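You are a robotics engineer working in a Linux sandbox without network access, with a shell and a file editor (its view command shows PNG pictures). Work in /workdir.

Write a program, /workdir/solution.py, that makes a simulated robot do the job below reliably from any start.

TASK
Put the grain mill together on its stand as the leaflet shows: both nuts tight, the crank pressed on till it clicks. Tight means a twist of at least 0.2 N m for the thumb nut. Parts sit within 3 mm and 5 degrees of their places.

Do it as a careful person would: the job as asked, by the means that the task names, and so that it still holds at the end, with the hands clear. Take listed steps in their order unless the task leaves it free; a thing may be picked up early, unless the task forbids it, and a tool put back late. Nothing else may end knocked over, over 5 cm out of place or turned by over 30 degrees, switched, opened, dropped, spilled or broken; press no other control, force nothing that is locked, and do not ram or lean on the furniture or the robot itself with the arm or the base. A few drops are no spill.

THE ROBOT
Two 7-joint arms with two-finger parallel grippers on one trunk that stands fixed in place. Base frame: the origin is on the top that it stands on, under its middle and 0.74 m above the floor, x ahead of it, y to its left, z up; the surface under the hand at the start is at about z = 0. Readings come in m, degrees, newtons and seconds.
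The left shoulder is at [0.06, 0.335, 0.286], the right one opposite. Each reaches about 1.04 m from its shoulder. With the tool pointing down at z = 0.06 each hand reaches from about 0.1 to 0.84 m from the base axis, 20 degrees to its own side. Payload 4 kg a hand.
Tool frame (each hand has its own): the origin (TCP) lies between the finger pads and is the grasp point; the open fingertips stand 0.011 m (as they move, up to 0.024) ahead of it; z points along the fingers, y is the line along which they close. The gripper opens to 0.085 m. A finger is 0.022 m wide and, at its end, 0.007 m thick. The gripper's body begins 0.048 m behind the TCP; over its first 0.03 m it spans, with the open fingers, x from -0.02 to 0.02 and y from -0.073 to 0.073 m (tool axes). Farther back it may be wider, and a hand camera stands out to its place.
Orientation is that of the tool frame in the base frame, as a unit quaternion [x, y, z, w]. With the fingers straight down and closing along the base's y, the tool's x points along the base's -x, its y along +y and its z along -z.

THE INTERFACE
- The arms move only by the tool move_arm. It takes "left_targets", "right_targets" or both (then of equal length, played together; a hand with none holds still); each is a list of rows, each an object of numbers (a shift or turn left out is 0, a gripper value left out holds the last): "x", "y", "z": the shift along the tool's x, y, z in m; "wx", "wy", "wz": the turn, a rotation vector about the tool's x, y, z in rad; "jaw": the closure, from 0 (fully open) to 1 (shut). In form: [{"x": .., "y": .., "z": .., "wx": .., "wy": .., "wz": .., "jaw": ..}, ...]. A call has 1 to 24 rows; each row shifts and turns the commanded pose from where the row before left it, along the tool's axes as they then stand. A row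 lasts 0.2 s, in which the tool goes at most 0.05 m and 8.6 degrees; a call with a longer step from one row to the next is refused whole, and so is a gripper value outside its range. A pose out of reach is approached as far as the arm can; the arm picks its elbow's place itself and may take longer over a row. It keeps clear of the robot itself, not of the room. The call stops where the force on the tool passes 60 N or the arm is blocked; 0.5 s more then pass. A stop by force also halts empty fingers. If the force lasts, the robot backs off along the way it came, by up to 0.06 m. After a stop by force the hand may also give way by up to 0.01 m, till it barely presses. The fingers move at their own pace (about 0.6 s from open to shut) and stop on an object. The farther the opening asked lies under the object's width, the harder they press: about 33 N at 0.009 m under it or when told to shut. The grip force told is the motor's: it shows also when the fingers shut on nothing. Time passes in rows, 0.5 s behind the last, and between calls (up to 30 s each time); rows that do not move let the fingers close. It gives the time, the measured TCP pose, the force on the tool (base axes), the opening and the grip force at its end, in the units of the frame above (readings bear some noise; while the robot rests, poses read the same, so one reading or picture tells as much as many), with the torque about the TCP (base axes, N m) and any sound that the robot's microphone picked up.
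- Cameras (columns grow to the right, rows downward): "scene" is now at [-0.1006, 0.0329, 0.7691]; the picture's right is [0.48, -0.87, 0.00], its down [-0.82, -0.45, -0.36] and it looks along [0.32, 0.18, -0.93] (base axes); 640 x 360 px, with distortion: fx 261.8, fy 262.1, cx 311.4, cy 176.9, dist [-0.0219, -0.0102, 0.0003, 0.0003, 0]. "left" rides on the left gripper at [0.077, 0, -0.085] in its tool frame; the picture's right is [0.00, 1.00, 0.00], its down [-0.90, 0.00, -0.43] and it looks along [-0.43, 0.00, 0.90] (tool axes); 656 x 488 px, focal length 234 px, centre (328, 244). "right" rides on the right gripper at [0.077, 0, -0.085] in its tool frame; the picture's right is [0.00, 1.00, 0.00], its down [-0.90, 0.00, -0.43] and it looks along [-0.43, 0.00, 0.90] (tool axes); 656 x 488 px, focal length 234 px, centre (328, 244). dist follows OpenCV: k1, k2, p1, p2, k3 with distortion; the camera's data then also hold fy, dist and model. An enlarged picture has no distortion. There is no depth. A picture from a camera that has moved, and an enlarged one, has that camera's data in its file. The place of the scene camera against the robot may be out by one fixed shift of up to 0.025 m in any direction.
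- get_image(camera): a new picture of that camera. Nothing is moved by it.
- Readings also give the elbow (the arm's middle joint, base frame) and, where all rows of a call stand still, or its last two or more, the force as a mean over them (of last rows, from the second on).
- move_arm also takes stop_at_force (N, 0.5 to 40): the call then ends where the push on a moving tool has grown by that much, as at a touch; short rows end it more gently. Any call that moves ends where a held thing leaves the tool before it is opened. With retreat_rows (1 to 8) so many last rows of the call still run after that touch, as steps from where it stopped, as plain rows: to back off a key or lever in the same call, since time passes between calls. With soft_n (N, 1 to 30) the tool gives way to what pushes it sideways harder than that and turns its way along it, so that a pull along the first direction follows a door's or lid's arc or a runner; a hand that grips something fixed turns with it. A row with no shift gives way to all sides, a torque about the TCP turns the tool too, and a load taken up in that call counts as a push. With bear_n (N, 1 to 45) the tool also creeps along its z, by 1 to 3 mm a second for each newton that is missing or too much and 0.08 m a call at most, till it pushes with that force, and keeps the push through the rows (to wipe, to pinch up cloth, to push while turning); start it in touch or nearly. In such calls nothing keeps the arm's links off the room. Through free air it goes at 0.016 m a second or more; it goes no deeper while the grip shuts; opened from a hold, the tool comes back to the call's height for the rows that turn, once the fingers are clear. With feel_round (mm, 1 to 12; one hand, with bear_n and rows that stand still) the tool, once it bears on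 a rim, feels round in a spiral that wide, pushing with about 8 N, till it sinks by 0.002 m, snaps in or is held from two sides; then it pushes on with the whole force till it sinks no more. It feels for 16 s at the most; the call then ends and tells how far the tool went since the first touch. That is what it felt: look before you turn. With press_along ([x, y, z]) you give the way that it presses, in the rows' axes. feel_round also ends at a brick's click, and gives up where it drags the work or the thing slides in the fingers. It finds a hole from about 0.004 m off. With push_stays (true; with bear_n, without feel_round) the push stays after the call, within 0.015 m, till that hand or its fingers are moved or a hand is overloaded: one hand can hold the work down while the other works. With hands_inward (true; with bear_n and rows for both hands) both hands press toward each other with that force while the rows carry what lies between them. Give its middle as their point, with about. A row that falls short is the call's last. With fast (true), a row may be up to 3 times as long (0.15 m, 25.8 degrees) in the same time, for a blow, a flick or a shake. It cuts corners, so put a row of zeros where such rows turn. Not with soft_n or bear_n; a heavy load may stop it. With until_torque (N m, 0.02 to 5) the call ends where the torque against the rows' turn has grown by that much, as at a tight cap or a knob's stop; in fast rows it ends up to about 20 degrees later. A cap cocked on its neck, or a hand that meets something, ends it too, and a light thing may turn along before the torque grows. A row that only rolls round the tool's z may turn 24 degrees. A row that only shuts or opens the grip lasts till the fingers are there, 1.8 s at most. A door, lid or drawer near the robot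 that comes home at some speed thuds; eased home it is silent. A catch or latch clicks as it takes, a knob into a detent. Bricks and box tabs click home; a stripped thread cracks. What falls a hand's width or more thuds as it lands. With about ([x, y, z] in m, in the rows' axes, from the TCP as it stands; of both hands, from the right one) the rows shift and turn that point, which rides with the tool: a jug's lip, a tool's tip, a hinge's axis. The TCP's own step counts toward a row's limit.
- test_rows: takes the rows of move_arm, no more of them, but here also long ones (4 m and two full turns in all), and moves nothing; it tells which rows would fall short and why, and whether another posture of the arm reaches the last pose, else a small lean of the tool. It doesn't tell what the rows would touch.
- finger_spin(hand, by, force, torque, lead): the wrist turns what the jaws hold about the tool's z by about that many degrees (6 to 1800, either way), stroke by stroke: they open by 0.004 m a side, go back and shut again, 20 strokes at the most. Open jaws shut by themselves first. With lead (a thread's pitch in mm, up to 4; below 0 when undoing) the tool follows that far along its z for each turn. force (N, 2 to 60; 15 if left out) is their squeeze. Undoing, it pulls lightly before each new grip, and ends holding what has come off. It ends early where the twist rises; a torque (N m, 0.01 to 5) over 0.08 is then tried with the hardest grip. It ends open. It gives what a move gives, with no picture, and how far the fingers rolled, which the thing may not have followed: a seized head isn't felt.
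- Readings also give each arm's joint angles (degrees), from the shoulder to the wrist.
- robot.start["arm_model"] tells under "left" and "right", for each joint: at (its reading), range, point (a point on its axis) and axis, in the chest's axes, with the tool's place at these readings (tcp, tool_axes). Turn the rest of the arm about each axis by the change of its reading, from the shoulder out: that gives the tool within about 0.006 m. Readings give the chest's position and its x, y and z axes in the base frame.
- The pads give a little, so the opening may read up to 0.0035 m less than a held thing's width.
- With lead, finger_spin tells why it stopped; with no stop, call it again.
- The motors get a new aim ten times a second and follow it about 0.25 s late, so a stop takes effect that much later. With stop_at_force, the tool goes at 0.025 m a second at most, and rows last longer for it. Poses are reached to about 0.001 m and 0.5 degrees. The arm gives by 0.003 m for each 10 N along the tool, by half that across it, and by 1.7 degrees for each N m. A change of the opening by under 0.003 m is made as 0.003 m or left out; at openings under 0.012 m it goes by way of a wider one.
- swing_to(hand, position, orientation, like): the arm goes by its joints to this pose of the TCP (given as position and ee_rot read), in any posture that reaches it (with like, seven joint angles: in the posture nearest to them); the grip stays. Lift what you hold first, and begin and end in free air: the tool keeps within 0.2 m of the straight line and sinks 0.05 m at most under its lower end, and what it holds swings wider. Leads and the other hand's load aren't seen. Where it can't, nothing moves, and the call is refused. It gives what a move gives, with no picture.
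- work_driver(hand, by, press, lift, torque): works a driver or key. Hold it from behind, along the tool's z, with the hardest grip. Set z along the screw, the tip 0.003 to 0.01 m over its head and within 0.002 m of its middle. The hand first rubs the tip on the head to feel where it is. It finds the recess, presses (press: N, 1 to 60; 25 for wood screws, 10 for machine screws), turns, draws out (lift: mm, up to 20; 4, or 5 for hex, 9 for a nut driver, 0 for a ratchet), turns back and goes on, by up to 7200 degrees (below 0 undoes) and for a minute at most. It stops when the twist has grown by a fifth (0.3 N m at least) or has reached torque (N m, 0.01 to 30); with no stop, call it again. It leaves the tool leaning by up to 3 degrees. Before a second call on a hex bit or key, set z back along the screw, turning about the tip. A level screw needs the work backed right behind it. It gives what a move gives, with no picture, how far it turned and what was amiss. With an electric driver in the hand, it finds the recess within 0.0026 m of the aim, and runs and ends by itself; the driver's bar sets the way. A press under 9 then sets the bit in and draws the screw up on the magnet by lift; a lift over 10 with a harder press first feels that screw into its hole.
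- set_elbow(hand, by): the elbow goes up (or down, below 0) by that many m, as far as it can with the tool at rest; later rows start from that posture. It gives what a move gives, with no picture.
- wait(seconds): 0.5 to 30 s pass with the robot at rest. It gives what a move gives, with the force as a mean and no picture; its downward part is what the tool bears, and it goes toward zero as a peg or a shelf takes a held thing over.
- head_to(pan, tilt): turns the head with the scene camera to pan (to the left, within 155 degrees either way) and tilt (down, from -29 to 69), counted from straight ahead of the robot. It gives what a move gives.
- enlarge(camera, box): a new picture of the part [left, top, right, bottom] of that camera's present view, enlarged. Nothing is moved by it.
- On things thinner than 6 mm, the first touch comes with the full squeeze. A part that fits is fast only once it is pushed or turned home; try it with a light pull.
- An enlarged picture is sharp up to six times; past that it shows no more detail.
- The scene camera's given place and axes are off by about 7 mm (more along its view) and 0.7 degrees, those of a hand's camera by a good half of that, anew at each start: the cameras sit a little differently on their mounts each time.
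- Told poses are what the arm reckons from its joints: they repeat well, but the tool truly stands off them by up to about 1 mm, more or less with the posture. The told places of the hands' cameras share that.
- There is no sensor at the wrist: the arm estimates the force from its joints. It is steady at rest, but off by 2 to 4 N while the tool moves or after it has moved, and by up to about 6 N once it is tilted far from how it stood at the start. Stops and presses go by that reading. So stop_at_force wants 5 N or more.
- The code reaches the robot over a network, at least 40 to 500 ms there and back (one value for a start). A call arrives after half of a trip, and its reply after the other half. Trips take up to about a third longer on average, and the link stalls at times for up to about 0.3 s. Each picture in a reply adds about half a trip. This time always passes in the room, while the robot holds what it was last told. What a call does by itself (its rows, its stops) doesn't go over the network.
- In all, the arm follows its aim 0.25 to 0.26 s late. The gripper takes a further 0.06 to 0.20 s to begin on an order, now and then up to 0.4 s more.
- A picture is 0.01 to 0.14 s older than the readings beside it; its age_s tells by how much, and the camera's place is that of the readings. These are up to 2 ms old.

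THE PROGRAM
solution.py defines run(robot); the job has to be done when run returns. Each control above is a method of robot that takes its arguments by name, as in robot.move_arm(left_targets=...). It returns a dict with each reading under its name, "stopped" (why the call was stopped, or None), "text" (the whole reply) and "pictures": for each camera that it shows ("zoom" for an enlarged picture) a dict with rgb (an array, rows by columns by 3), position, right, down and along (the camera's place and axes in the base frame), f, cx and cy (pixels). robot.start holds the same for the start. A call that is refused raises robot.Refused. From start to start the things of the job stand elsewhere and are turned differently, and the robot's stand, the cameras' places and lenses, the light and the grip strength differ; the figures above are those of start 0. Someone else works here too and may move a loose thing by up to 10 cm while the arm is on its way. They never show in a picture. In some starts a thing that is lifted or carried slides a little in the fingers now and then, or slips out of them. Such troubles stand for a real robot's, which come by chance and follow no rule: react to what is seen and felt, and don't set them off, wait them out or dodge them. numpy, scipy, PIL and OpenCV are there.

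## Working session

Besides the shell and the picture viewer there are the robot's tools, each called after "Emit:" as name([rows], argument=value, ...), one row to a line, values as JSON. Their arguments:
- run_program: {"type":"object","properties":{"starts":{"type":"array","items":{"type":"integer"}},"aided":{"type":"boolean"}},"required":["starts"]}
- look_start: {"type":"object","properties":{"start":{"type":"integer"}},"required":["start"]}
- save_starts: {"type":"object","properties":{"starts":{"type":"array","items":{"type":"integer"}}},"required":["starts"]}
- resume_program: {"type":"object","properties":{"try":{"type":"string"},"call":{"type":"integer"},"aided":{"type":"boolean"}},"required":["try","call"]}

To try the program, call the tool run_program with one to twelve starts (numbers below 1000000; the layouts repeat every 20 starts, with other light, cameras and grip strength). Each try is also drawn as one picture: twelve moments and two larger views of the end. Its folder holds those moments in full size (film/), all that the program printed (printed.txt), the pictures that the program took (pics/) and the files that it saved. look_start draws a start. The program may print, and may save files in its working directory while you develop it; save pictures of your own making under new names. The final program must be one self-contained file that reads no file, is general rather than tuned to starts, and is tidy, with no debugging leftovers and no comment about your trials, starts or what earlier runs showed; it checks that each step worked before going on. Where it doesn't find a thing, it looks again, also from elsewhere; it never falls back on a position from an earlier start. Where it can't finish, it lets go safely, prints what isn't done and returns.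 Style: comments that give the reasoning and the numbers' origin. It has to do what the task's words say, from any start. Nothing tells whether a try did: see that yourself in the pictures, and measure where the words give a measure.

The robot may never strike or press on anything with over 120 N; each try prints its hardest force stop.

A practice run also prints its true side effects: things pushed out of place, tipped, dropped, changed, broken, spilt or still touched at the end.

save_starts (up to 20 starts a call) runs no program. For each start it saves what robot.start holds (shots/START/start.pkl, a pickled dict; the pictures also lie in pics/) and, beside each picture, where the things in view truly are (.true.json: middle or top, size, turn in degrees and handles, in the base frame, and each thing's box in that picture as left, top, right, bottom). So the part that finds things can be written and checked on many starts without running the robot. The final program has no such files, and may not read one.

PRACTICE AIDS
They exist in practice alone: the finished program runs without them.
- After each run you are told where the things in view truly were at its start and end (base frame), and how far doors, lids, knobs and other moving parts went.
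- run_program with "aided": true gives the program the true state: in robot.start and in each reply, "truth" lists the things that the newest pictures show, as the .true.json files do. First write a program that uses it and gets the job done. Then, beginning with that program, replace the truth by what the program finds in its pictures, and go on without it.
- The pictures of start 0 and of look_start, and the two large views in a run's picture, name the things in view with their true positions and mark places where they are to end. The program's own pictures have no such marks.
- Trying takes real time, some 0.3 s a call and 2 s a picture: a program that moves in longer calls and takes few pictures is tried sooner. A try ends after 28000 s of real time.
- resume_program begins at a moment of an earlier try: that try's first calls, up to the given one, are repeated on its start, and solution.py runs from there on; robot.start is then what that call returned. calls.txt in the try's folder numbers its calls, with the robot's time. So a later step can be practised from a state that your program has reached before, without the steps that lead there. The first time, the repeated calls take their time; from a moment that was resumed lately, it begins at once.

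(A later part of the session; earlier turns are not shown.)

```bash
cd /workdir; cat src/50_arm.py src/55_hand.py
```

```text
# ----------------------------------------------------------------------------------------------
# One arm: its joints, its moves and its camera
# ----------------------------------------------------------------------------------------------

# Fingers down, closing along the base's y, the camera on the robot's side of the hand.
DOWN = pose(np.diag([-1.0, 1.0, -1.0]))
FULL_OPENING = 85 * MM


def tip_ahead(opening):
    """How far the fingertips stand ahead of the TCP. Each finger rides on a 57.5 mm link that stands
    37 mm out when open, which gives the 11 to 24 mm of the robot's description."""
    out = 37 * MM - (FULL_OPENING - opening) / 2
    return np.sqrt((57.5 * MM) ** 2 - out ** 2) - 33 * MM


class Chain:
    """An arm's kinematics, for many postures at once. Joint angles in degrees."""

    def __init__(self, model, chest):
        self.zero = np.array(model["at"], float)
        self.low, self.high = np.array(model["range"], float).T
        self.points = np.array(model["point"], float) + chest
        self.axes = unit(np.array(model["axis"], float))
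        self.tool = pose(Rotation.from_matrix(np.array(model["tool_axes"]).T).as_matrix(), np.array(model["tcp"]) + chest)
        self.cross = np.array([np.cross(np.eye(3), a) for a in self.axes])

    def forward(self, q):
        """The tool's poses, and the joints' points and axes."""
        a = np.radians(np.atleast_2d(q) - self.zero)
        T = np.tile(np.eye(4), (len(a), 1, 1))
        points, axes = [], []
        for i, K in enumerate(self.cross):
            points.append(T[:, :3, :3] @ self.points[i] + T[:, :3, 3])
            axes.append(T[:, :3, :3] @ self.axes[i])
            step = np.tile(np.eye(4), (len(a), 1, 1))
            step[:, :3, :3] += np.sin(a[:, i])[:, None, None] * K + (1 - np.cos(a[:, i]))[:, None, None] * (K @ K)
            step[:, :3, 3] = self.points[i] - step[:, :3, :3] @ self.points[i]
            T = T @ step
        return T @ self.tool, np.stack(points, 1), np.stack(axes, 1)

    def follow(self, q, goals):
        """The postures that reach the goals from q with joint 3 held, and how much room (degrees) they
        leave to the joints' ends and to the stretched elbow and wrist; -1 where out of reach."""
        q = np.array(q, float)
        use = np.array([1, 1, 0, 1, 1, 1, 1.0])
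        for _ in range(14):
            T, points, axes = self.forward(q)
            miss = np.hstack([goals[:, :3, 3] - T[:, :3, 3],
                              0.3 * Rotation.from_matrix(goals[:, :3, :3] @ T[:, :3, :3].transpose(0, 2, 1)).as_rotvec()])
            if np.abs(miss).max() < 0.2 * MM:
                break
            J = np.concatenate([np.cross(axes, T[:, None, :3, 3] - points), 0.3 * axes], axis=2) * use[:, None]
            step = np.degrees(J @ np.linalg.solve(J.transpose(0, 2, 1) @ J + 1e-4 * np.eye(6), miss[..., None]))[..., 0]
            q += step * np.minimum(1, 30 / np.maximum(np.abs(step).max(1, keepdims=True), 1e-9))
        return q, np.where(np.abs(miss).max(1) < MM, self.room(q), -1.0)

    def room(self, q):
        return np.minimum(np.minimum(q - self.low, self.high - q).min(1), np.minimum(q[:, 3] - 18, np.abs(q[:, 5]) - 4))

    def solve(self, goals, swivel=0.0):
        """Postures with the elbow up, or swivelled aside by joint 3, and their room."""
        wrist = goals[:, :3, 3] - goals[:, :3, 2] * np.linalg.norm(self.tool[:3, 3] - self.points[5]) - self.points[1]
        side = np.sign(self.axes[0, 2])
        q = np.tile([0.0, 25, 0, 90, 0, 65, 0], (len(goals), 1))
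        q[:, 2] = swivel
        q[:, 0] = side * np.degrees(np.arctan2(wrist[:, 1], wrist[:, 0])) + 0.7 * swivel
        T = self.forward(q)[0]
        roll = np.arctan2(np.sum(goals[:, :3, 0] * T[:, :3, 1], 1), np.sum(goals[:, :3, 0] * T[:, :3, 0], 1))
        q[:, 6] = np.degrees(roll) * np.sign(self.axes[6] @ self.tool[:3, 2])
        q, room = self.follow(q, goals)
        reached = (room != -1)
        q = wrap(q)
        return q, np.where(reached, self.room(q), -1.0)


class Arm:
    def __init__(self, robot, name):
        self.robot, self.name, self.side = robot, name, 1 if name == "left" else -1
        self.chain = Chain(robot.start["arm_model"][name], np.array(robot.start["chest position"]))
        self.offset = np.zeros(3)                   # the tool's true place against its told one
        self.heard = ""
        self.read(robot.start)
        self.aim, self.rested = self.T, True        # aim: the pose from which the next rows count
        picture = robot.start["pictures"][name]
        axes = Rotation.from_matrix(np.column_stack([picture["right"], picture["down"], picture["along"]]))
        self.lens = View(picture, pose(axes.as_matrix(), picture["position"]))
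        self.camera = inv(self.T) @ self.lens.T     # in the tool frame
        self.white = BENCH_RGB                      # the bench's colour in this camera
        self.grasp = None

    def read(self, reply):
        n = self.name
        self.reply, self.heard = reply, self.heard + str(reply.get("heard") or "")
        self.T = pose(Rotation.from_quat(reply[n + "_ee_rot"]).as_matrix(), reply[n + "_position"] + self.offset)
        self.force = np.array(reply[n + "_wrist_force"], float)
        self.opening, self.posture = reply[n + "_width"], np.array(reply[n + "_joint angles"], float)
        return reply

    def rows(self, goals, pace, roll=8.0):
        """Rows along straight lines from the commanded pose through the goals."""
        rows, at = [], self.aim
        for goal in goals:
            way, spin = goal[:3, 3] - at[:3, 3], log_rot(at[:3, :3].T @ goal[:3, :3])
            n = int(max(1, np.ceil(np.linalg.norm(way) / pace), np.ceil(np.degrees(np.linalg.norm(spin)) / roll)))
            for k in range(n):
                axes = at[:3, :3] @ exp_rot(spin * k / n)
                rows.append(dict(zip(("x", "y", "z", "wx", "wy", "wz"), map(float, np.r_[axes.T @ way, spin] / n))))
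            at = goal
        return rows

    def send(self, rows, **how):
        for first in range(0, len(rows), 24):
            reply = self.read(self.robot.move_arm(**{self.name + "_targets": rows[first:first + 24]}, **how))
            if reply["stopped"]:
                break
        self.rested = False
        return reply

    def move(self, *goals, pace=0.03, **how):
        """Go straight through the goals, at most `pace` m a row. Tells why it stopped, or None."""
        stopped = self.send(self.rows(goals, pace), **how)["stopped"]
        self.aim = self.T if stopped or "bear_n" in how else goals[-1]
        return stopped

    def move_exactly(self, *goals, **how):
        """As move, and then make up for what the arm's own readings say is missing."""
        stopped = self.move(*goals, **how)
        if not stopped:
            self.rest()
            if 0.25 * MM < apart(self.T, self.aim)[0] < 3 * MM:
                self.aim = self.T
                self.move(goals[-1])
        return stopped

    def reaches(self, *goals):
        """Whether the robot would go all the way through the goals."""
        goals = goals[::-1][::1 + len(goals) // 12][::-1]
        return "fall short" not in self.robot.test_rows(**{self.name + "_targets": self.rows(goals, 1.0, 90)})["text"]

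    def swing(self, goal, posture=None, halvings=2):
        """Go to a pose by the joints. Tells whether it got there."""
        if posture is None:
            swivels = np.array([0.0, -35, 35, -70, 70])
            postures, room = self.chain.solve(np.array([goal] * len(swivels)), swivels)
            if room.max() < 2:
                return False
            posture = postures[np.argmax(np.minimum(room, 15) - np.abs(swivels) / 30)]
        try:
            self.read(self.robot.swing_to(hand=self.name, position=(goal[:3, 3] - self.offset).tolist(), like=posture.tolist(),
                                          orientation=Rotation.from_matrix(goal[:3, :3]).as_quat().tolist()))
        except self.robot.Refused:
            # Where a leaning tool turns far round, the joints' way sags too much. Raise its middle.
            middle = (self.posture + posture)[None] / 2
            via = self.chain.forward(middle)[0]
            via[0, 2, 3] = max(via[0, 2, 3], min(self.T[2, 3], goal[2, 3]))
            middle, room = self.chain.follow(middle, via)
            return bool(halvings and room[0] > 0 and self.swing(via[0], middle[0], halvings - 1) and self.swing(goal, posture, halvings - 1))
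        self.aim, self.rested = self.T if self.reply["stopped"] else goal, False
        return not self.reply["stopped"]

    def jaw(self, opening):
        self.send([dict(jaw=float(np.clip(1 - opening / FULL_OPENING, 0, 1)))])

    def rest(self):
        """The arm creeps on for about half a second after a move, and a picture is older than its readings."""
        if not self.rested:
            self.read(self.robot.wait(seconds=0.5))
            self.rested = True

    def enlarged(self, box):
        self.rest()
        picture = self.robot.enlarge(camera=self.name, box=[float(v) for v in box])["pictures"]["zoom"]
        view = View(picture, self.T @ self.camera, self.white)
        view.covers = [(fingers(self.opening), self.T)]
        return view

    def look(self, points, margin, rough=0.1 * MM):
        """A picture, enlarged so that it just holds the points and a margin round them: six times at
        most, and no more than makes a detail of the size `rough` about a pixel wide."""
        self.rest()
        points = (points[:, None] + margin * np.vstack([np.eye(3), -np.eye(3)])).reshape(-1, 3)
        points, size = apply(inv(self.T @ self.camera), points), self.lens.size
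        at = np.clip(self.lens.pixels(points), 0, size)
        share = max((np.ptp(at, axis=0) / size).max(), 1 / 6, rough * self.lens.f / points[:, 2].mean() / 1.3)
        half = size * min(share, 0.99) / 2
        middle = np.clip((at.min(0) + at.max(0)) / 2, half, size - half)
        return self.enlarged(np.r_[middle - half, middle + half])

    def look_at(self, shape, T, margin):
        return self.look(apply(T, shape.hull), margin, shape.rough)


def calibrate(sightings, stand):
    """Find how each camera sits on its hand and how far each tool is off its told place, from the
    hand's own fingers and from the stand seen from several sides. sightings: for each arm its views,
    the one of its fingers first. Corrects the arms and the views, and gives the stand's pose."""
    def marks(view, shape, T):
        points = Trace(view, shape, T, 0).local
        points = points[::max(1, len(points) // 30)]
        return view, points, view.project(apply(T, points))

    arms, on_hand, on_stand = list(sightings), [], []
    for n, arm in enumerate(arms):
        view = sightings[arm][0]
        tool, along, tips = view.covers.pop()[1], view.T[:3, 2], fingertips(arm.opening)
        T = max((slide(view, tips, shift(*along * depth * MM) @ tool, 10 * MM, along=along) for depth in range(-16, 17)), key=lambda r: r[1])[0]
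        on_hand.append(marks(view, tips, fit([view], tips, T, (2 * MM, 2 * MM, 2 * MM, 0.5, 0.5, 0.5), MM)[0]))
        for view in sightings[arm][1:]:
            if showing(view, STAND, stand) > 0.75:
                T, agreement = fit([view], STAND, slide(view, STAND, stand, 15 * MM)[0], (4 * MM, 4 * MM, 5 * MM, 0.7, 0.7, 1.5), 3 * MM)
                if agreement > 0.35:
                    on_stand.append((n, view.T @ inv(arm.camera), *marks(view, STAND, T)))
    # How far each may be off: the stand on the bench; by the robot's description each camera on its
    # mount, and each tool from its told pose, throughout and in the single view.
    sigma = np.array([[10 * MM, 10 * MM, 0, 0, 0, 0.03]] + [[4 * MM] * 3 + [0.006] * 3] * 2 + [[0.8 * MM] * 3 + [0] * 3] * 2
                     + [[0.4 * MM] * 3 + [0.001] * 3] * len(on_stand))

    def poses(x):
        P = [twist(v) for v in x.reshape(-1, 6) * sigma]
        return stand @ P[0], [arm.camera @ mount for arm, mount in zip(arms, P[1:3])], P[3:5], P[5:]

    def miss(x):
        T, cameras, offsets, errors = poses(x)
        seen = [(inv(camera), *marked) for camera, marked in zip(cameras, on_hand)]
        seen += [(inv(offsets[n] @ tool @ error @ cameras[n]) @ T, *marked) for error, (n, tool, *marked) in zip(errors, on_stand)]
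        return np.concatenate([(view.pixels(apply(P, points)) - at).ravel() for P, view, points, at in seen])

    x = np.zeros(sigma.size)
    for spread in (30, 2):
        x, _ = descend(miss, x, 1.0, spread)
    T, cameras, offsets, _ = poses(x)
    for arm, camera, offset in zip(arms, cameras, offsets):
        for view in sightings[arm]:
            view.T = offset @ view.T @ inv(arm.camera) @ camera
        arm.camera, arm.offset, arm.aim, arm.T = camera, offset[:3, 3], offset @ arm.aim, offset @ arm.T
    return T
# ----------------------------------------------------------------------------------------------
# The hand's bulk, and the room for it
# ----------------------------------------------------------------------------------------------

# In the tool frame, in mm, from the robot's description and from pictures of one hand by the other.
PAD = 11.0      # half a finger's width
HAND_BODY = Shape(
    Block((-20, -40, -95), (20, 40, -48)),
    Lathe([(0, -135), (37.5, -135), (37.5, -85), (0, -85)]),
    Lathe([(0, -360), (47, -360), (47, -135), (0, -135)]),
    Block((-58, -18, -119), (-37, 18, -84)),
    Block((37, -21, -116), (64, 21, -100)), Block((64, -21, -116), (93, 21, -85)),      # the camera on its bracket
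    Block((37, -45, -160), (76, 45, -141))).surface(4 * MM)


def fingers(opening):
    """Pads, sloping backs, spring links and drivers at an opening."""
    w, t = opening / 2 / MM, tip_ahead(opening) / MM
    return Shape(*[solid for s in (-1, 1) for solid in (
        Block((-PAD, s * w, t - 38), (PAD, s * (w + 7.5), t)),
        *[Block((-7.5, s * w, t - 32), (7.5, s * (w + 11 + up * 0.47), t - up)) for up in (7, 12, 17, 22, 27)],
        Block((-13.5, s * w, t - 62), (13.5, s * (w + 31), t - 32)),
        Block((-19.5, s * min(w, 12), -55), (19.5, s * (w + 14), t - 38)),
        Block((-13.5, 0, -95), (13.5, s * (62 + w / 4), -50)))])


def fingertips(opening):
    """The edges of the fingertips that their own camera sees well: round the light strip on each
    one's side, and the outline of its pad."""
    w, t = opening / 2 / MM, tip_ahead(opening) / MM
    return Shape(*[solid for s in (-1, 1) for solid in (
        Block((-PAD, s * (w + 1.07), t - 37.5), (PAD, s * (w + 6.3), t - 3.9), rims=lambda x, y, z: x > 10),
        Block((-PAD, s * w, t - 37.5), (PAD, s * (w + 1.07), t), rims=lambda x, y, z: abs(y) < w + 0.1 and (x < -10 or z > t - 1)))])


def hand_points(*openings):
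    return np.vstack([HAND_BODY] + [fingers(opening).surface(3 * MM) for opening in openings])


class Hold:
    """A way to take a thing that rests on a level. The hand leans by `tilt`, with its camera up, and
    closes across `width`. The lowest corner of its pads is `low` over the level, and the spot `at`
    lies `aside` from that corner along the tips' edge. All in mm. `cost` ranks the holds of one thing."""

    def __init__(self, width, low, tilt=0, aside=PAD, at=(0, 0), yaw=0, cost=0.0):
        self.width, self.cost = width * MM, cost + abs(tilt) / 60
        spot = shift(at[0] * MM, at[1] * MM, (low + aside * np.sin(np.radians(tilt))) * MM) @ turn("z", yaw)
        self.frame = shift(z=5 * MM) @ spot       # at the pads; y across them
        self.T = spot @ DOWN @ turn("y", tilt) @ shift((PAD - aside) * MM, 0, -tip_ahead(self.width))


def holds_at(opening, width):
    """Whether the jaws read as they should on a width. The pads give by up to 3.5 mm."""
    return max(width - 4.5 * MM, 1.2 * MM) < opening < width + 3.5 * MM


# The robot's own fixed parts: the arms' columns, and the head's mast with its foot and bracket.
ROBOT = Shape(
    *[Lathe([(0, 0), (56, 0), (56, 420), (0, 420)], at=(60, y, 0)) for y in (-335, 335)],
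    Lathe([(0, 0), (58, 0), (58, 140), (0, 140)]), Block((-150, -30, 0), (75, 30, 140)), Block((-150, -40, 0), (-30, 40, 800)))


def stamp(height, grid, shape, T):
    """Raise a height map to a shape's top."""
    hull = apply(T, shape.hull)
    (i0, i1), (j0, j1) = grid.cells(np.array([hull.min(0), hull.max(0)]))
    window = np.s_[i0:i1 + 1, j0:j1 + 1]
    height[window] = np.maximum(height[window], heights(shape, T, grid.places[window]))


def grown(height, cells):
    return cv2.dilate(height, cv2.getStructuringElement(cv2.MORPH_ELLIPSE, (2 * cells + 1,) * 2))


class Terrain:
    """The heights round a place, to the mm. A hand comes and goes straight down and up, so it has a
    free way if all of it ends above them."""
    MARGINS = (0, 1, 2, 4, 7, 11)       # mm

    def __init__(self, place, relief, things):
        self.grid = Grid(place[:2] - 0.33, place[:2] + 0.33, MM)
        height = relief[BENCH.cells(self.grid.places)]
        for shape, T in things:
            stamp(height, self.grid, shape, T)
        # Heights are known better than places, so the margin over things is a quarter of that beside them.
        self.levels = [grown(np.where(height > 0, height + m * MM / 4, 0).astype(np.float32), m) for m in self.MARGINS]

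    def clearance(self, poses, points):
        """For each pose the margin (mm) that the points keep; -1 where they would hit something."""
        margins = np.full(len(poses), -1.0)
        for i, T in enumerate(poses):
            at = apply(T, points)
            cells = self.grid.cells(at)
            for margin, level in zip(self.MARGINS, self.levels):
                if np.any(at[:, 2] <= level[cells]):
                    break
                margins[i] = margin
        return margins


def outline_mask(view, things):
    """The pixels that the (shape, pose) things cover, with a fringe for the error of their poses."""
    mask = np.zeros(view.size[::-1], np.uint8)
    for shape, T in things:
        for solid in shape.solids:
            corners = apply(inv(view.T) @ T @ solid.T, solid.hull())
            if corners[:, 2].max() > 0.02:
                corners[:, 2] = np.maximum(corners[:, 2], 0.02)
                cv2.fillConvexPoly(mask, cv2.convexHull(np.clip(view.pixels(corners), -2e4, 2e4).astype(np.int32)), 1)
    return grown(mask, 5)


def map_relief(views, things):
    """The heights of all that isn't among the known things: leaflets, the wall, other people's work."""
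    known = [outline_mask(v, things + v.covers) for v in views]
    bare = np.any([v.from_above(v.paint("bench"), 0, BENCH) > 0.6 for v in views], axis=0)
    under = np.zeros(BENCH.shape, np.float32)
    for shape, T in things:
        stamp(under, BENCH, shape, T)
    ground = cv2.morphologyEx((bare | (grown(under, 3) > 0)).astype(np.uint8), cv2.MORPH_OPEN, np.ones((5, 5)))
    # Where the ground ends at the back stands a leaflet, which leans back by 30 degrees, or the wall.
    x = BENCH.places[..., 0]
    labels = ndimage.label((ground == 0) & (x > 0.2))[0]
    foot = ndimage.median_filter(np.where(labels == labels[-1, 0], x, 1).min(0), 101, mode="nearest")
    back = np.where(x > np.percentile(foot, 95), 1.0, np.clip((x - foot) * np.tan(np.radians(60)), 0, 0.28))
    # A cell of space is filled if no view sees bench through it and two see some other thing. Rays
    # that end on known things or at the back tell nothing.
    step, open_ground, marks = 15 * MM, (x < foot - 15 * MM) & (x > 0), []
    for v, hidden in zip(views, known):
        rays = v.on_level(np.stack(np.meshgrid(*map(np.arange, v.size)), axis=-1), 0)
        marks.append(np.uint8(255 * np.dstack([v.paint("bench"), (1 - v.paint("bench")) * open_ground[BENCH.cells(rays)]]) * (1 - hidden[..., None])))
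    filled = []
    for z in np.arange(0, 0.25, step):
        seen = np.array([v.from_above(mark, z, BENCH) > 0.6 * 255 for v, mark in zip(views, marks)])
        solid = ~seen[..., 0].any(0) & (seen[..., 1].sum(0) >= 2)
        filled.append(cv2.morphologyEx(solid.astype(np.uint8), cv2.MORPH_OPEN, np.ones((2, 2))))
    labels, count = ndimage.label(filled, np.ones((3, 3, 3)))
    # What counts stands on the bench with a foot of 1.5 square cm or more.
    standing = np.bincount(labels[0][labels[0] > 0], minlength=count + 1) > 36
    for n, layer in enumerate(labels):
        back = np.maximum(back, standing[layer] * step * (n + 1))
    return grown(back.astype(np.float32), 1)
```

```bash
cd /workdir; cat src/60_parts.py src/65_plan.py
```

```text
# ----------------------------------------------------------------------------------------------
# The parts: how they rest, how they are held and where they go
# ----------------------------------------------------------------------------------------------

def plain_holds(width, low, **where):
    """Straight down if there is room; else with the pads a little to one side, or leaning."""
    return ([Hold(width, low, **where)] + [Hold(width, low, 0, PAD + s, cost=0.5, **where) for s in (-4, 4)]
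            + [Hold(width, low, tilt, 5, cost=0.5, **where) for tilt in (15, 25, 35)])


def past_the_spindle(width, low, aside):
    """The spindle stands higher over a low seat than the palm does over the fingertips, so the hand has
    to lean. From 35 degrees on the backs of the fingers also pass the posts. The plain holds serve to
    bring a part out of a tight corner."""
    return [Hold(width, low, tilt, aside, cost=-tilt / 30) for tilt in (35, 40, 45)] + plain_holds(width, low)


class Tumble:
    """How a round part is handled once it has fallen over. On its side its axis leans by `side`. It is
    gripped across `width`, at `height` along its axis and `aside` from it (mm)."""

    def __init__(self, width, height, side=90.0, aside=0.0, two_sided=False):
        self.width, self.spot, self.side, self.two_sided = width, np.array([0, aside, height]) * MM, side, two_sided

    def rest(self, shape, degrees):
        """The part leaning by so much, with holds that stand it up or lay it on its side."""
        holds = [hold for goal in (0, self.side) if abs(degrees - goal) < 120 for hold in self.holds(shape, degrees, goal)]
        return Rest(shape, holds, 0 if degrees == 180 else 360, leaning(shape, degrees))

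    def holds(self, shape, now, then):
        """The hand leans one way to take the part and about as much the other way to put it down."""
        before, after = leaning(shape, now), leaning(shape, then)
        spot, turned = apply(before, self.spot), after @ inv(before)
        for yaw, more in itertools.product((0, 180), (0, 8, 16, 30)):
            # The camera can't dip as far as it can rise, so the larger share goes to the end where it is up.
            tilt = (now - then) / 2 * (1 if yaw == 0 else -1) + more
            axes = (turn("z", yaw) @ DOWN @ turn("y", tilt))[:3, :3]
            # Draw the pads back till their corners clear the bench both times. If the part then slips
            # off their tips, let it be dropped the last few mm.
            for drop in (0, 2.5 * MM, 5 * MM):
                tip = spot + 8 * MM * axes[:, 2]
                for T, floor in [(np.eye(4), 1.5 * MM), (turned, MM - drop)] * 8:
                    corners = apply(T, [tip + s * PAD * MM * axes[:, 0] for s in (-1, 1)])
                    tip = tip + T[2, :3] * max(0, floor - corners[:, 2].min())
                if (tip - spot) @ axes[:, 2] > 2.5 * MM - drop / 2:
                    yield Hold(self.width, tip[2] / MM - PAD * np.sin(np.radians(tilt)), tilt, at=tip[:2] / MM, yaw=yaw,
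                               cost=drop / (5 * MM) + more / 30 + 0.5 * (tilt < -20))
                    break


def leaning(shape, degrees):
    T = turn("y", degrees)
    return shift(z=-apply(T, shape.hull)[:, 2].min()) @ T


class Part:
    """rests[0] is upright. seat: its pose on the stand. proud: how high over that it stays till it is
    screwed or pressed on. gates: what it is threaded on or into on its way down (the loose spindle, the
    posts or some other fixed thing), each with the height of the part's underside where they meet. In mm."""

    def __init__(self, name, rests, seat=None, tumble=None, proud=0, **gates):
        self.name, self.shape, self.seat, self.tumble, self.proud = name, rests[0].shape, seat, tumble, proud * MM
        self.rests = rests + ([tumble.rest(self.shape, tumble.side)] if tumble else [])
        self.gates = {gate: z * MM for gate, z in gates.items()}
        self.T, self.rest = None, rests[0]
        self.mounted = self.done = False
        self.last = None        # where it was when it was lost from sight
        self.not_at = []        # places where a close look didn't show it

    def __str__(self):
        return self.name

    def lose(self, T):
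        self.T, self.last = None, apply(T, self.shape.middle)

    def turns(self):
        """The ways in which it may be turned. A short, round part may lean at any angle."""
        if not self.tumble or self.shape is SPINDLE:
            return [turn("z", h) @ rest.T for rest in self.rests for h in range(0, rest.period or 1, 4)]
        return [turn("z", h) @ turn("y", a) for a in range(0, 91 if self.tumble.two_sided else 181, 15)
                for h in np.linspace(0, 360, 1 + int(24 * np.sin(np.radians(a))), endpoint=False)]

    def settle(self, T):
        """Take a measured pose for the part's, made exact where it is near to a rest or a level."""
        middle = apply(T, self.shape.middle)
        if self.tumble:
            axis = T[:3, 2] * (-1 if self.tumble.two_sided and T[2, 2] < 0 else 1)
            degrees = np.degrees(np.arccos(np.clip(axis[2], -1, 1)))
            degrees = next((a for a in (0, self.tumble.side, 180) if abs(a - degrees) < 6), degrees)
            self.rest, yaw = self.tumble.rest(self.shape, degrees) if degrees else self.rests[0], heading(axis)
        else:
            self.rest = max(self.rests, key=lambda rest: rest.T[2, :3] @ T[2, :3])
            yaw = heading((T @ inv(self.rest.T))[:, 0])
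        T = turn("z", yaw) @ self.rest.T
        T = shift(*middle - apply(T, self.shape.middle)) @ T
        low = apply(T, self.shape.hull)[:, 2].min()
        self.T = shift(z=next((z * MM - low for z in (0, PLATE, DECK) if abs(z * MM - low) < 3 * MM), 0)) @ T


def mill_parts():
    """The parts in the leaflet's order. Each seat follows from the sizes of the parts under it."""
    def at(z, y=0.0, yaw=0.0):
        return shift(0, y * MM, z * MM) @ turn("z", yaw)

    both = (0, 180)
    flour_bin = Rest(BIN, [hold for yaw in both for hold in (
        [Hold(60, 26, tilt, at=(-12, 0), yaw=yaw) for tilt in (0, 15, 30)]
        + [Hold(60, 24, tilt, at=(x, 0), yaw=yaw, cost=2) for x in (-26, 4, 26) for tilt in (0, 20, 35)]
        + [Hold(4, 30, tilt, at=(0, y), yaw=yaw, cost=2.5) for y in (-28, 28) for tilt in (0, 20, 35)])], 360)
    bush, nut = Rest(BUSH, plain_holds(23.6, 9.5)), Rest(NUT, plain_holds(25.6, 5))
    bridge = Rest(BRIDGE, [Hold(26, 1.5, tilt, PAD if tilt == 0 else 4, at=(x, 0), cost=abs(x) / 30)
                           for x in (0, -25, 25) for tilt in (0, 20, 35)], 180)
    # The crank lies on its hub and its knob. A hold on the knob that leans by about 45 degrees leans
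    # as much the other way once the crank stands.
    on_its_side = [Rest(CRANK, [Hold(24, 1.5, tilt, 0, at=(72, -5.5 * s), yaw=-90 * s, cost=abs(tilt - 45) / 20) for tilt in (35, 45, 55)]
                        + [Hold(24, 4, tilt, at=(72, -5.5 * s), yaw=yaw) for tilt in (0, 20) for yaw in (-90, 90)]
                        + [Hold(4.7, 6, tilt, at=(40, 16 * s), yaw=yaw, cost=0.3) for tilt in (0, 20) for yaw in both],
                        360, shift(z=11.5 * MM) @ turn("x", 88 * s) @ shift(z=-18.5 * MM)) for s in (-1, 1)]
    bush_over, nut_over = Tumble(23.6, 12.5), Tumble(25.6, 9.3)
    return [
        Part("flour bin", [flour_bin], at(PLATE)),
        Part("lower bush", [bush], at(66), bush_over, fixed=DECK + 1),
        Part("spindle", [Rest(SPINDLE, [Hold(10, 112, tilt) for tilt in (0, 15)])], at(68), Tumble(10, 120, 92), fixed=84),
        Part("spacer", [Rest(SPACER, past_the_spindle(19.4, 1, 3))], at(89), Tumble(19.4, 4.5, two_sided=True), spindle=SPINDLE_TOP),
        Part("cone burr", [Rest(CONE, past_the_spindle(33.6, 1, 4))], at(98), Tumble(32, 5, 104), spindle=SPINDLE_TOP),
        Part("burr housing", [Rest(HOUSING, past_the_spindle(59.8, 15, 14))], at(DECK), Tumble(59.8, 19), fixed=80),
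        Part("ring burr", [Rest(RING_BURR, past_the_spindle(50.8, 13, 7))], at(100), Tumble(50.8, 12), fixed=112),
        Part("hopper", [Rest(HOPPER, [Hold(3, 39, tilt, PAD if tilt == 0 else 6, at=(0, 42.6), yaw=yaw)
                                      for tilt in (0, 15, 30) for yaw in both])], at(112), Tumble(3, 44, 69, 42.6), fixed=124),
        Part("bridge", [bridge], at(158, yaw=90), spindle=SPINDLE_TOP, posts=POST_TOP),
        Part("left thumb nut", [nut], at(168, POST_Y), nut_over, proud=6, posts=POST_TOP),
        Part("right thumb nut", [nut], at(168, -POST_Y), nut_over, proud=6, posts=POST_TOP),
        Part("upper bush", [bush], at(160), bush_over, spindle=SPINDLE_TOP, fixed=168),
        Part("setting ring", [Rest(SETTING_RING, plain_holds(31.3, 1.5))], at(178), Tumble(31.3, 5, two_sided=True), fixed=SPINDLE_TOP),
        Part("crank", [Rest(CRANK, [Hold(22, 2, yaw=yaw) for yaw in both], 360)] + on_its_side, at(188, yaw=-90), proud=3, fixed=SPINDLE_TOP),
    ]


# The spindle is found by the holder that it stands in, with its foot 14 mm over the bench.
IN_HOLDER = shift(z=14 * MM)
LOADED_HOLDER = Rest(Shape(*HOLDER.solids, Lathe(SPINDLE.solids[0].profile / MM, at=(0, 0, 14))), period=90)
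# ----------------------------------------------------------------------------------------------
# What stands where, and planning a part's way
# ----------------------------------------------------------------------------------------------

GAP, RELEASE_GAP = 6 * MM, 2.5 * MM     # between each pad and the part, on the way to it and from it
# Swings keep what is carried over the mill, the highest thing in front of the leaflets (0.21 m), even
# if they sink by the 0.05 m that the robot's description allows for.
CEILING = 0.26
PASSING, LOOSE_THINGS = 12 * MM, 40 * MM      # a carried part also passes over a bin or hopper that someone has moved


class Mishap(Exception):
    """A step didn't work out as planned."""


class Station:
    """A tool pose near the work, the pose straight over it that an arm swings to, and its posture there."""

    def __init__(self, cost, T, above, posture):
        self.cost, self.T, self.above, self.posture = cost, T, above, posture


class Plan:
    """An arm takes a part with one hold (`grip`: the tool in the part's frame) and brings it elsewhere."""

    def __init__(self, arm, hold, grip, picks, places):
        # The less the joints have to turn between the two stations, the shorter and simpler the way.
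        costs = np.array([[a.cost + b.cost + np.abs(a.posture - b.posture).max() / 70 for b in places] for a in picks])
        self.arm, self.hold, self.grip, self.cost = arm, hold, grip, hold.cost + costs.min()
        self.picks = [picks[i] for i in costs.min(1).argsort()]
        self.places = [places[i] for i in costs[costs.min(1).argmin()].argsort()]


class Grasp:
    """A part in a hand. In the tool frame: T is its pose, `pads` the frame of the pads' touch, and
    `seen` the pose that its picture gave, which shares the errors of later pictures."""

    def __init__(self, part, plan):
        self.part, self.hold, self.T = part, plan.hold, inv(plan.grip)
        self.pads = self.T @ inv(part.rest.T) @ plan.hold.frame
        self.seen, self.agreement = self.T, 0.0


def attitude(T):
    """All holds close along a level line, so a heading and a tilt tell how the hand is turned."""
    yaw = heading(T[:3, 1]) - 90
    along = turn("z", -yaw)[:3, :3] @ T[:3, 2]
    return yaw, np.degrees(np.arctan2(-along[0], -along[2]))


class Bench:
    def __init__(self, arms):
        self.arms, self.parts = arms, mill_parts()
        self.holder = Part("spindle holder", [LOADED_HOLDER])
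        self.stand = None
        self.relief = np.zeros(BENCH.shape, np.float32)
        self.barred = []        # (arm, tool pose) that the robot couldn't reach after all

    def part(self, name):
        return next(p for p in self.parts if p.name == name)

    def things(self, but=None, near=None, reach=0.2):
        """(shape, pose) of all that is known."""
        known = [(STAND, self.stand), (HOLDER, self.holder.T)] + [(p.shape, p.T) for p in self.parts if p is not but]
        return [(shape, T) for shape, T in known if T is not None and (near is None or np.linalg.norm(T[:2, 3] - near[:2]) < reach)]

    def terrain(self, place, but=None):
        return Terrain(place, self.relief, self.things(but, place, 0.45) + [(ROBOT, np.eye(4))])

    def stations(self, poses, points, terrain, height):
        """For each arm the tool poses that it reaches with room for the hand, the best first."""
        poses = np.array(poses)
        margins = terrain.clearance(poses, points)
        poses, margins = poses[margins >= 0], margins[margins >= 0]
        found = {arm: [] for arm in self.arms}
        if not len(poses):
            return found
        swivels = np.array([0.0, -35, 35, -70, 70])
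        lows = np.tile(poses, (len(swivels), 1, 1))
        highs = lows.copy()
        highs[:, 2, 3] = np.maximum(height, lows[:, 2, 3] + 0.03)
        swivel = np.repeat(swivels, len(poses))
        for arm in self.arms:
            q, room = arm.chain.solve(highs, swivel)
            low_q, low_room = arm.chain.follow(q, lows)
            room = np.minimum(room, low_room)
            cost = (np.tile(6 / (1 + margins), len(swivels)) + np.maximum(0, 22 - room) / 8 + np.abs(swivel) / 60
                    + np.abs(low_q[:, 6]) / 400 + np.abs(low_q[:, 3] - 100) / 100)
            cost = np.where(room > 4, cost, np.inf).reshape(len(swivels), -1)
            for i, k in enumerate(cost.argmin(0) * len(poses) + np.arange(len(poses))):
                if np.isfinite(cost.flat[k]) and not any(a is arm and np.less(apart(T, poses[i]), (0.015, 20)).all() for a, T in self.barred):
                    found[arm].append(Station(cost.flat[k], poses[i], highs[k], q[k]))
            found[arm].sort(key=lambda s: s.cost)
        return found

    def plan(self, part, rest, starts, goals):
        """The best way to bring a part from one of the starts to one of the goals, or None."""
        here, there = self.terrain(starts[0][:3, 3], part), self.terrain(goals[0][:3, 3], part)
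        best = None
        for hold in sorted(rest.holds, key=lambda h: h.cost):
            if best and best.cost < hold.cost + 1.5:
                break
            grip = inv(rest.T) @ hold.T
            places = self.stations([T @ grip for T in goals], hand_points(hold.width, hold.width + 2 * RELEASE_GAP), there,
                                   carrying_height(part.shape, goals[0], grip))
            if not any(places.values()):
                continue
            picks = self.stations([T @ grip for T in starts], hand_points(hold.width, hold.width + 2 * GAP), here,
                                  carrying_height(part.shape, starts[0], grip))
            for arm in self.arms:
                if picks[arm] and places[arm]:
                    plan = Plan(arm, hold, grip, picks[arm], places[arm])
                    best = plan if best is None or plan.cost < best.cost else best
        return best

    def route(self, part, seats):
        """A part's next move: to its seat if one hold allows that, else to a free spot that leads on.
        Gives the plan, and for a move to a free spot how the part will rest there."""
        upright, starts = part.rests[0], part.rest.alike(part.T)
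        plan = part.rest is upright and self.plan(part, upright, starts, seats)
        if plan:
            return plan, None
        spots = list(itertools.islice(self.free_spots(part), 8))
        for rest in sorted(part.rests, key=lambda r: (r is not upright, r is not part.rest)):
            for spot in spots:
                goals, stood_up = ([shift(*spot) @ turn("z", h) @ r.poses[0] for h in range(0, 360, 15)] for r in (rest, upright))
                onward = self.plan(part, rest, goals, seats if rest is upright else stood_up)
                if onward and rest.period:
                    goals = [s.T @ inv(onward.grip) for s in onward.picks[:8]]
                plan = onward and self.plan(part, part.rest, starts, goals)
                if plan:
                    return plan, rest
        raise Mishap(f"no hand has room to take the {part}")

    def skyline(self, but=None):
        height = self.relief.copy()
        for shape, T in self.things(but) + [(ROBOT, np.eye(4))]:
            stamp(height, BENCH, shape, T)
        return height

    def ways(self, arm, goal):
        """Ways to carry a part to over a goal, as lists of tool poses, the best first. They keep low,
        so that a part that slips out doesn't fall far, but pass all things by PASSING."""
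        grasp, start = arm.grasp, arm.aim
        cells = round(PASSING / BENCH.step)
        level = grown(np.maximum(self.skyline(), LOOSE_THINGS).astype(np.float32), cells) + PASSING
        points = np.vstack([hand_points(grasp.hold.width)[::3], apply(grasp.T, grasp.part.shape.surface())])
        (yaw, tilt), (end_yaw, end_tilt) = attitude(start), attitude(goal)
        line, short = goal[:3, 3] - start[:3, 3], wrap(end_yaw - yaw)
        found = []
        for spin, bow in itertools.product((short, short - np.copysign(360, short)), (0, 0.25, -0.25)):
            # Two samples for each row of 25 mm or 8 degrees.
            n = 2 * int(max(np.linalg.norm(line[:2]) * (1 + abs(bow)) / 0.025, np.hypot(spin, end_tilt - tilt) / 8) + 1)
            poses = np.array([shift(*start[:3, 3] + t * line + 4 * t * (1 - t) * bow * np.cross(UP, line))
                              @ turn("z", yaw + t * spin) @ DOWN @ turn("y", tilt + t * (end_tilt - tilt)) for t in np.linspace(0, 1, n + 1)])
            poses[-1] = goal
            need = np.array([T[2, 3] + (level[BENCH.cells(at)] - at[:, 2]).max() for T in poses for at in [apply(T, points)]])
            need[[0, -1]] = np.maximum(need[[0, -1]], (start[2, 3], goal[2, 3]))
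            need, poses = ndimage.maximum_filter1d(need, 3)[::2], poses[::2]
            need = (need - 0.04 * np.abs(np.subtract.outer(*[np.arange(len(need))] * 2))).max(1)      # 40 mm a row up or down
            poses[:, 2, 3] = np.minimum(np.maximum.accumulate(need), np.maximum.accumulate(need[::-1])[::-1])
            posture, room = arm.posture[None], 90
            for T in poses:
                posture, left = arm.chain.follow(posture, T[None])
                room = min(room, left[0])
            if need.max() < 0.45:
                found.append((poses[:, 2, 3].sum() + 0.05 * len(poses) + 100 * (room < 3), list(poses)))
        return [poses for _, poses in sorted(found, key=lambda f: f[0])]

    def free_spots(self, part):
        """Places to set a part down at: well clear of all else, and handy to the stand and both arms."""
        height = self.skyline(part)
        room = np.minimum(ndimage.distance_transform_edt(height == 0), ndimage.distance_transform_edt(height < 0.05) - 20) * BENCH.step
        room -= np.hypot(*part.shape.size[:2]) / 2
        x, y = np.moveaxis(BENCH.places, -1, 0)
        merit = np.minimum(room, 0.05) - 0.1 * np.hypot(x - 0.3, y - 0.6 * self.stand[1, 3])
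        merit[(room < 0.01) | (x < 0.14) | (x > 0.5)] = -np.inf
        while np.isfinite(merit.max()) and merit.max() > -0.06:
            place = BENCH.places[np.unravel_index(merit.argmax(), merit.shape)]
            merit[np.linalg.norm(BENCH.places - place, axis=2) < 0.07] = -np.inf
            yield place


def carrying_height(shape, T, grip):
    """The TCP's height at which a part that is held in the pose T passes over everything."""
    return CEILING + max((T @ grip)[2, 3] - apply(T, shape.hull)[:, 2].min(), 0.025)
```

```bash
cd /workdir; sed -n 1,300p src/70_job.py
```

```text
# ----------------------------------------------------------------------------------------------
# The job
# ----------------------------------------------------------------------------------------------

# From this height the cameras cover the bench in two rows of pictures. The box is the half of the
# view that looks most nearly straight down.
SURVEY_HEIGHT, SURVEY_BOX = 0.36, (164, 20, 492, 264)
SURVEY_PLACES = [(0.48, 0.11), (0.26, 0.11), (0.26, 0.35), (0.48, 0.35), (0.48, 0.59), (0.26, 0.59)]
TOUCH = 9.0         # N; the force reading is off by up to 4 N while the tool moves
# Heights over a seat. By touch they are good to about 0.5 mm, and the task allows 3 mm. A single picture
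# can be 4 mm out on a small part.
HOME, SEATED, LOOKS_SEATED = 0.8 * MM, 2.2 * MM, 4.5 * MM
TIGHT = 0.2         # N m, from the task
HALF_IN = -48 * MM  # the bin, as far into its slot as the fingers can bring it
THE_STAND = Rest(STAND, period=360)


class Job:
    def __init__(self, robot):
        self.robot = robot
        self.arms = [Arm(robot, "left"), Arm(robot, "right")]
        self.bench = Bench(self.arms)

    # ---- getting about

    def rise(self, arm, height):
        if arm.aim[2, 3] < height - MM:
            arm.move(shift(z=height - arm.aim[2, 3]) @ arm.aim)

    def park(self, arm):
        x, y = SURVEY_PLACES[-1]
        home = shift(x, y * arm.side, SURVEY_HEIGHT) @ DOWN
        if apart(arm.aim, home)[0] > 0.01:
            self.rise(arm, CEILING + 0.025)
            arm.swing(home)

    def fly(self, arm, T, posture=None):
        """Swing one arm to a high pose, with the other out of its way."""
        for other in self.arms:
            if other is not arm:
                self.park(other)
        self.rise(arm, CEILING + 0.025)
        return arm.swing(T, posture)

    def go_over(self, arm, stations):
        """Swing to over the first station that the robot does reach."""
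        for station in stations[:3]:
            if self.fly(arm, station.above, station.posture) and arm.reaches(station.T):
                return station
            self.check_grip(arm)
            self.bench.barred.append((arm, station.T))
        raise Mishap(f"the {arm.name} arm doesn't get there")

    # ---- finding things

    def sweep(self, arm, places):
        """Pictures of the bench from over each (x, y) place that the arm reaches."""
        arm.jaw(FULL_OPENING)
        return [arm.enlarged(SURVEY_BOX) for x, y in places if self.fly(arm, shift(x, y, SURVEY_HEIGHT) @ DOWN)]

    def survey(self):
        """Find the stand, set the cameras by it, and find the parts and whatever else stands about."""
        bench, own, views = self.bench, {}, {}
        for arm in self.arms:
            self.park(arm)
        for arm in self.arms:
            arm.jaw(FULL_OPENING)
            own[arm] = arm.look_at(fingertips(arm.opening), arm.T, 15 * MM)
            views[arm] = self.sweep(arm, [(x, y * arm.side) for x, y in SURVEY_PLACES[::-1]])
            # The near row shows mostly bare bench.
            arm.white = np.median(np.vstack([v.rgb[::4, ::4].reshape(-1, 3) for v in views[arm] if v.eye[0] < 0.3]), axis=0)
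            for view in views[arm]:
                view.bench = arm.white
        overview = [v for arm in self.arms for v in views[arm]]
        found = THE_STAND.find(overview, np.array([0.35, 0.0]), count=3)
        if not found or found[0][0] < 0.3:
            raise Mishap("the stand isn't in sight")
        stand = found[0][1]
        for arm in self.arms[::-1]:
            views[arm] = [own[arm]] + views[arm] + self.circle(arm, stand)
        bench.stand = calibrate(views, stand)
        # Big parts first: they are the surest, and their places are then ruled out for the small ones.
        spindle = bench.part("spindle")
        for part in sorted(bench.parts + [bench.holder], key=lambda p: -p.shape.size.prod()):
            if part is not spindle:
                self.identify(part, overview, bench.stand[:3, 3], part.rests[1:] if part.name == "crank" else part.rests[:1])
        bench.relief = map_relief(overview, bench.things() + [(ROBOT, np.eye(4))])

    def circle(self, arm, stand):
        """Views of the stand with the hand turned three ways, from as near as the arm gets."""
        views, shoulder = [], arm.chain.points[0, :2]
        for yaw in (0, 120, 240):
            for share in (1, 0.9, 0.8, 0.7):
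                place = shoulder + share * (apply(stand, (-0.02, 0, 0))[:2] - shoulder)
                if self.fly(arm, shift(*place, 0.29) @ turn("z", yaw) @ DOWN):
                    views.append(arm.look_at(STAND, stand, 12 * MM))
                    break
        return views

    def identify(self, part, views, near, rests):
        """Take the best likeness of a part in the views as its place. Tells whether there is one."""
        bench = self.bench
        others = bench.things(part)
        taken = [(apply(T, shape.middle), shape.size[:2].min() / 2) for shape, T in others]

        def merit(score, T):
            # The parts lie together, and a place that has failed a close look counts less each time.
            place = apply(T, part.shape.middle)
            return score / (1 + (np.linalg.norm(place - near) / 0.9) ** 2) * 0.6 ** sum(np.linalg.norm(place - p) < 8 * MM for p in part.not_at)

        found = [(merit(score, T), T, rest) for rest in rests for score, T in rest.find(views, near, others, taken) if score > 0.35]
        if found:
            _, part.T, part.rest = max(found, key=lambda f: f[0])
            if part is bench.holder:
                bench.part("spindle").T = part.T @ IN_HOLDER
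        return bool(found)

    def search(self, part):
        """Look for a part round where it was last, and then all over the bench."""
        bench = self.bench
        near = bench.stand[:3, 3] if part.last is None else part.last
        x, y = np.clip(near[0] + 0.06, 0.26, 0.48), near[1]
        views = []
        rounds = [[(x, y - 0.06), (x, y + 0.06)], [(x, y * side) for side in (1, -1) for x, y in SURVEY_PLACES]]
        for places in rounds:
            for place in places:
                views += self.sweep(self.arms[0 if place[1] > 0 else 1], [place])
            if self.identify(part, views, near, part.rests):
                footprint = np.zeros(BENCH.shape, np.float32)
                stamp(footprint, BENCH, part.shape, part.T)
                bench.relief[grown(footprint, 4) > 0] = 0
                return
        raise Mishap(f"the {part} isn't in sight")

    def spot(self, arm, part, reach):
        """Look at a part that should lie within `reach` of where it was seen, and correct its pose."""
        bench = self.bench
        thing = bench.holder if part.name == "spindle" else part
        view = arm.look_at(thing.shape, thing.T, reach)
        others = [t for t in bench.things(part, part.T[:3, 3]) if t[1] is not thing.T]
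        T, score = thing.rest.judge(view, thing.T, reach, others, spin=2)
        if score < 0.25:
            thing.T, thing.last = None, apply(thing.T, thing.shape.middle)
            thing.not_at.append(thing.last)
            self.search(thing)
            raise Mishap(f"the {part} wasn't where it had been seen")
        thing.T = T
        if thing is not part:
            part.T = fit([view], SPINDLE, T @ IN_HOLDER, (0.5 * MM, 0.5 * MM, 0.2 * MM, 1.5, 1.5, 0), 4 * MM, [(HOLDER, T)], T @ IN_HOLDER)[0]

    # ---- handling parts

    def take(self, part, plan):
        arm, hold = plan.arm, plan.hold
        station = self.go_over(arm, plan.picks)
        arm.jaw(hold.width + 2 * GAP)
        planned = part.T
        grip = inv(planned) @ station.T
        # Look from high up and again from close by: the part may be moved while the arm is on its way.
        over = apply(planned, part.shape.hull)[:, 2].max() + 15 * MM - apply(station.T, hand_points(hold.width))[:, 2].min()
        for reach, lift in ((15 * MM, over), (6 * MM, 0)):
            self.spot(arm, part, reach)
            if np.greater(apart(part.T, planned), (6 * MM, 5)).any():
                raise Mishap(f"the {part} has moved")
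            if lift:
                stopped = arm.move(shift(z=station.above[2, 3] - station.T[2, 3]) @ part.T @ grip, shift(z=lift) @ part.T @ grip)
            else:
                stopped = arm.move_exactly(shift(z=over - 10 * MM) @ part.T @ grip) or arm.move(part.T @ grip, pace=4 * MM, stop_at_force=TOUCH)
            if stopped:
                raise Mishap(f"the hand met something on its way to the {part}")
        arm.jaw(0)
        if not hold.fits(arm.opening):
            closed_to = arm.opening
            arm.jaw(hold.width + 2 * GAP)
            raise Mishap(f"the jaws closed to {closed_to / MM:.0f} mm on the {part}")
        arm.grasp = Grasp(part, plan)
        self.note_grasp(arm, part.T[2, 3])
        part.T = None
        self.go(arm, shift(z=20 * MM) @ arm.aim, pace=5 * MM)

    def note_grasp(self, arm, level):
        """Measure how a part sits in the hand while it still rests on a known level: one picture tells
        its place well only where its height is known."""
        grasp, shape = arm.grasp, arm.grasp.part.shape
        arm.rest()
        T = arm.T @ grasp.T
        T = shift(z=level - T[2, 3]) @ T
        view = arm.look_at(shape, T, 5 * MM)
        T = fit([view], shape, T, (MM, 0.3 * MM, 0, 0, 0, 1 if grasp.part.rest.period else 0), 2 * MM, frame=arm.T @ grasp.pads)[0]
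        grasp.T = grasp.seen = inv(arm.T) @ T
        grasp.seen, grasp.agreement = self.in_hand(arm, view, MM)

    def in_hand(self, arm, view, reach, others=()):
        """The held part's pose in the tool frame by a view. The pads leave it free to slide and turn between them."""
        grasp = arm.grasp
        T, agreement = fit([view], grasp.part.shape, arm.T @ grasp.seen, (2 * MM, 0.3 * MM, 2 * MM, 0.5, 3, 0.5), reach, others, arm.T @ grasp.pads)
        return inv(arm.T) @ T, agreement

    def gauge(self, arm):
        """Look whether the part has slid in the fingers, and allow for it."""
        grasp, shape = arm.grasp, arm.grasp.part.shape
        arm.rest()
        self.check_grip(arm)
        view = arm.look_at(shape, arm.T @ grasp.seen, 6 * MM)
        seen, agreement = self.in_hand(arm, view, 4 * MM, self.mill())
        before, now = (view.project(apply(arm.T @ T, shape.hull)) for T in (grasp.seen, seen))
        slid = np.linalg.norm(now - before, axis=1).mean() / view.scale(arm.T[:3, 3])
        if slid > 0.6 * MM:
            grasp.T, grasp.seen = seen @ inv(grasp.seen) @ grasp.T, seen
        return slid, agreement

    def check_grip(self, arm):
        grasp = arm.grasp
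        if grasp and not grasp.hold.fits(arm.opening):
            arm.rested = False
            arm.rest()      # jaws that have lost their hold take about half a second to shut
            if arm.opening > 1.2 * MM:
                raise Mishap(f"the {grasp.part} hangs askew in the fingers")
            grasp.part.last, arm.grasp = apply(arm.T @ grasp.T, grasp.part.shape.middle), None
            raise Mishap(f"the {grasp.part} slipped out")

    def go(self, arm, *goals, exactly=False, **how):
        """Move with a part in the hand. Tells why the move stopped, or None."""
        stopped = (arm.move_exactly if exactly else arm.move)(*goals, **how)
        self.check_grip(arm)
        return stopped

    def carry(self, arm, stations):
        """Carry the part to over the first station that the robot does reach."""
        for station in stations[:3]:
            for way in self.bench.ways(arm, station.T)[:3]:
                if arm.reaches(*way, station.T):
                    if self.go(arm, *way, pace=0.05):
                        raise Mishap(f"the {arm.grasp.part} met something on its way")
                    return station
        self.go(arm, shift(z=max(0, stations[0].above[2, 3] - arm.aim[2, 3])) @ arm.aim)
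        return self.go_over(arm, stations)

    def let_go(self, arm):
        """Open the jaws a little, so that they touch nothing else, and draw the hand up."""
        arm.grasp = None
        arm.jaw(arm.opening + 2 * RELEASE_GAP)
        arm.move(*[shift(z=z * MM) @ arm.aim for z in (5, 12, 25, 45)])

    def set_down(self, arm, stations, grip, rest):
        """Put the held part on the bench at one of the stations."""
        grasp = arm.grasp
        goal = self.carry(arm, stations).T @ inv(grip)
        self.gauge(arm)
        self.go(arm, shift(z=10 * MM) @ goal @ inv(grasp.T), pace=10 * MM)
        self.go(arm, shift(z=-4 * MM) @ goal @ inv(grasp.T), pace=2 * MM, stop_at_force=TOUCH)
        self.press(arm, 6)
        grasp.part.T, grasp.part.rest = goal, rest
        self.let_go(arm)

    def put_back(self, arm):
        """Free the hand of a part that didn't go on: set it down at a free spot, as it was taken."""
        part, bench, grip = arm.grasp.part, self.bench, inv(arm.grasp.T)
        points = hand_points(arm.opening, arm.opening + 2 * RELEASE_GAP)
        for spot in itertools.islice(bench.free_spots(part), 8):
            goals = [shift(*spot) @ turn("z", h) @ part.rest.poses[0] for h in range(0, 360, 15)]
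            # The pads may have slid down on the part, so they get 2 mm of grace over the bench.
            stations = bench.stations([shift(z=2 * MM) @ T @ grip for T in goals], points, bench.terrain(spot),
                                      carrying_height(part.shape, goals[0], grip))[arm]
            if stations:
                self.set_down(arm, stations, grip, part.rest)
                part.T = shift(z=-2 * MM) @ part.T
                return
        raise Mishap(f"there is no room to put the {part} down")

    def press(self, arm, force, way=-UP, **how):
        """Push with a force for a second or two."""
        arm.send([{}] * 8, bear_n=force, press_along=(arm.aim[:3, :3].T @ way).tolist(), **how)
        arm.aim = arm.T
        self.check_grip(arm)

    # ---- putting parts on

    def mill(self, but=None):
        """(shape, pose) of the stand and of the parts on it."""
        return [(STAND, self.bench.stand)] + [(p.shape, p.T) for p in self.bench.parts if p.mounted and p is not but]

    def sight_stand(self, arm):
        """The stand's pose as this camera sees it from here. The arm's own small errors then drop out,
        since the part in the hand is measured from the same place."""
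        stand, grasp = self.bench.stand, arm.grasp
        view = arm.look(apply(stand, STAND.solids[1].hull()), 8 * MM)
        return fit([view], STAND, stand, (0.6 * MM, 0.6 * MM, 0, 0, 0, 0.1), 2.5 * MM,
                   self.mill()[1:] + [(grasp.part.shape, arm.T @ grasp.T)], stand @ shift(z=DECK * MM))[0]

    def sight_spindle(self, arm, stand):
        """How far the spindle's top lies from over its foot. It leans as far as the play in its bush allows."""
        spindle = self.bench.part("spindle")
        upright, top = stand @ spindle.seat, np.array([[0, 0, SPINDLE.size[2]]])
        view = arm.look(apply(upright, top), 16 * MM)
        others = self.mill(spindle)[1:] + [(arm.grasp.part.shape, arm.T @ arm.grasp.T)]
        leans = [(0, 0)] + [(r * np.cos(a), r * np.sin(a)) for r, n in ((1.5, 6), (3, 12)) for a in np.arange(n) * 2 * np.pi / n]
        T, agreement = max((fit([view], SPINDLE, upright @ turn("x", a) @ turn("y", b), (0.4 * MM, 0.4 * MM, 0, 1, 1, 0), 2 * MM, others, upright)
                            for a, b in leans), key=lambda f: f[1])
        return (apply(T, top) - apply(upright, top))[0] * (1, 1, 0) * (agreement > 0.4)
```

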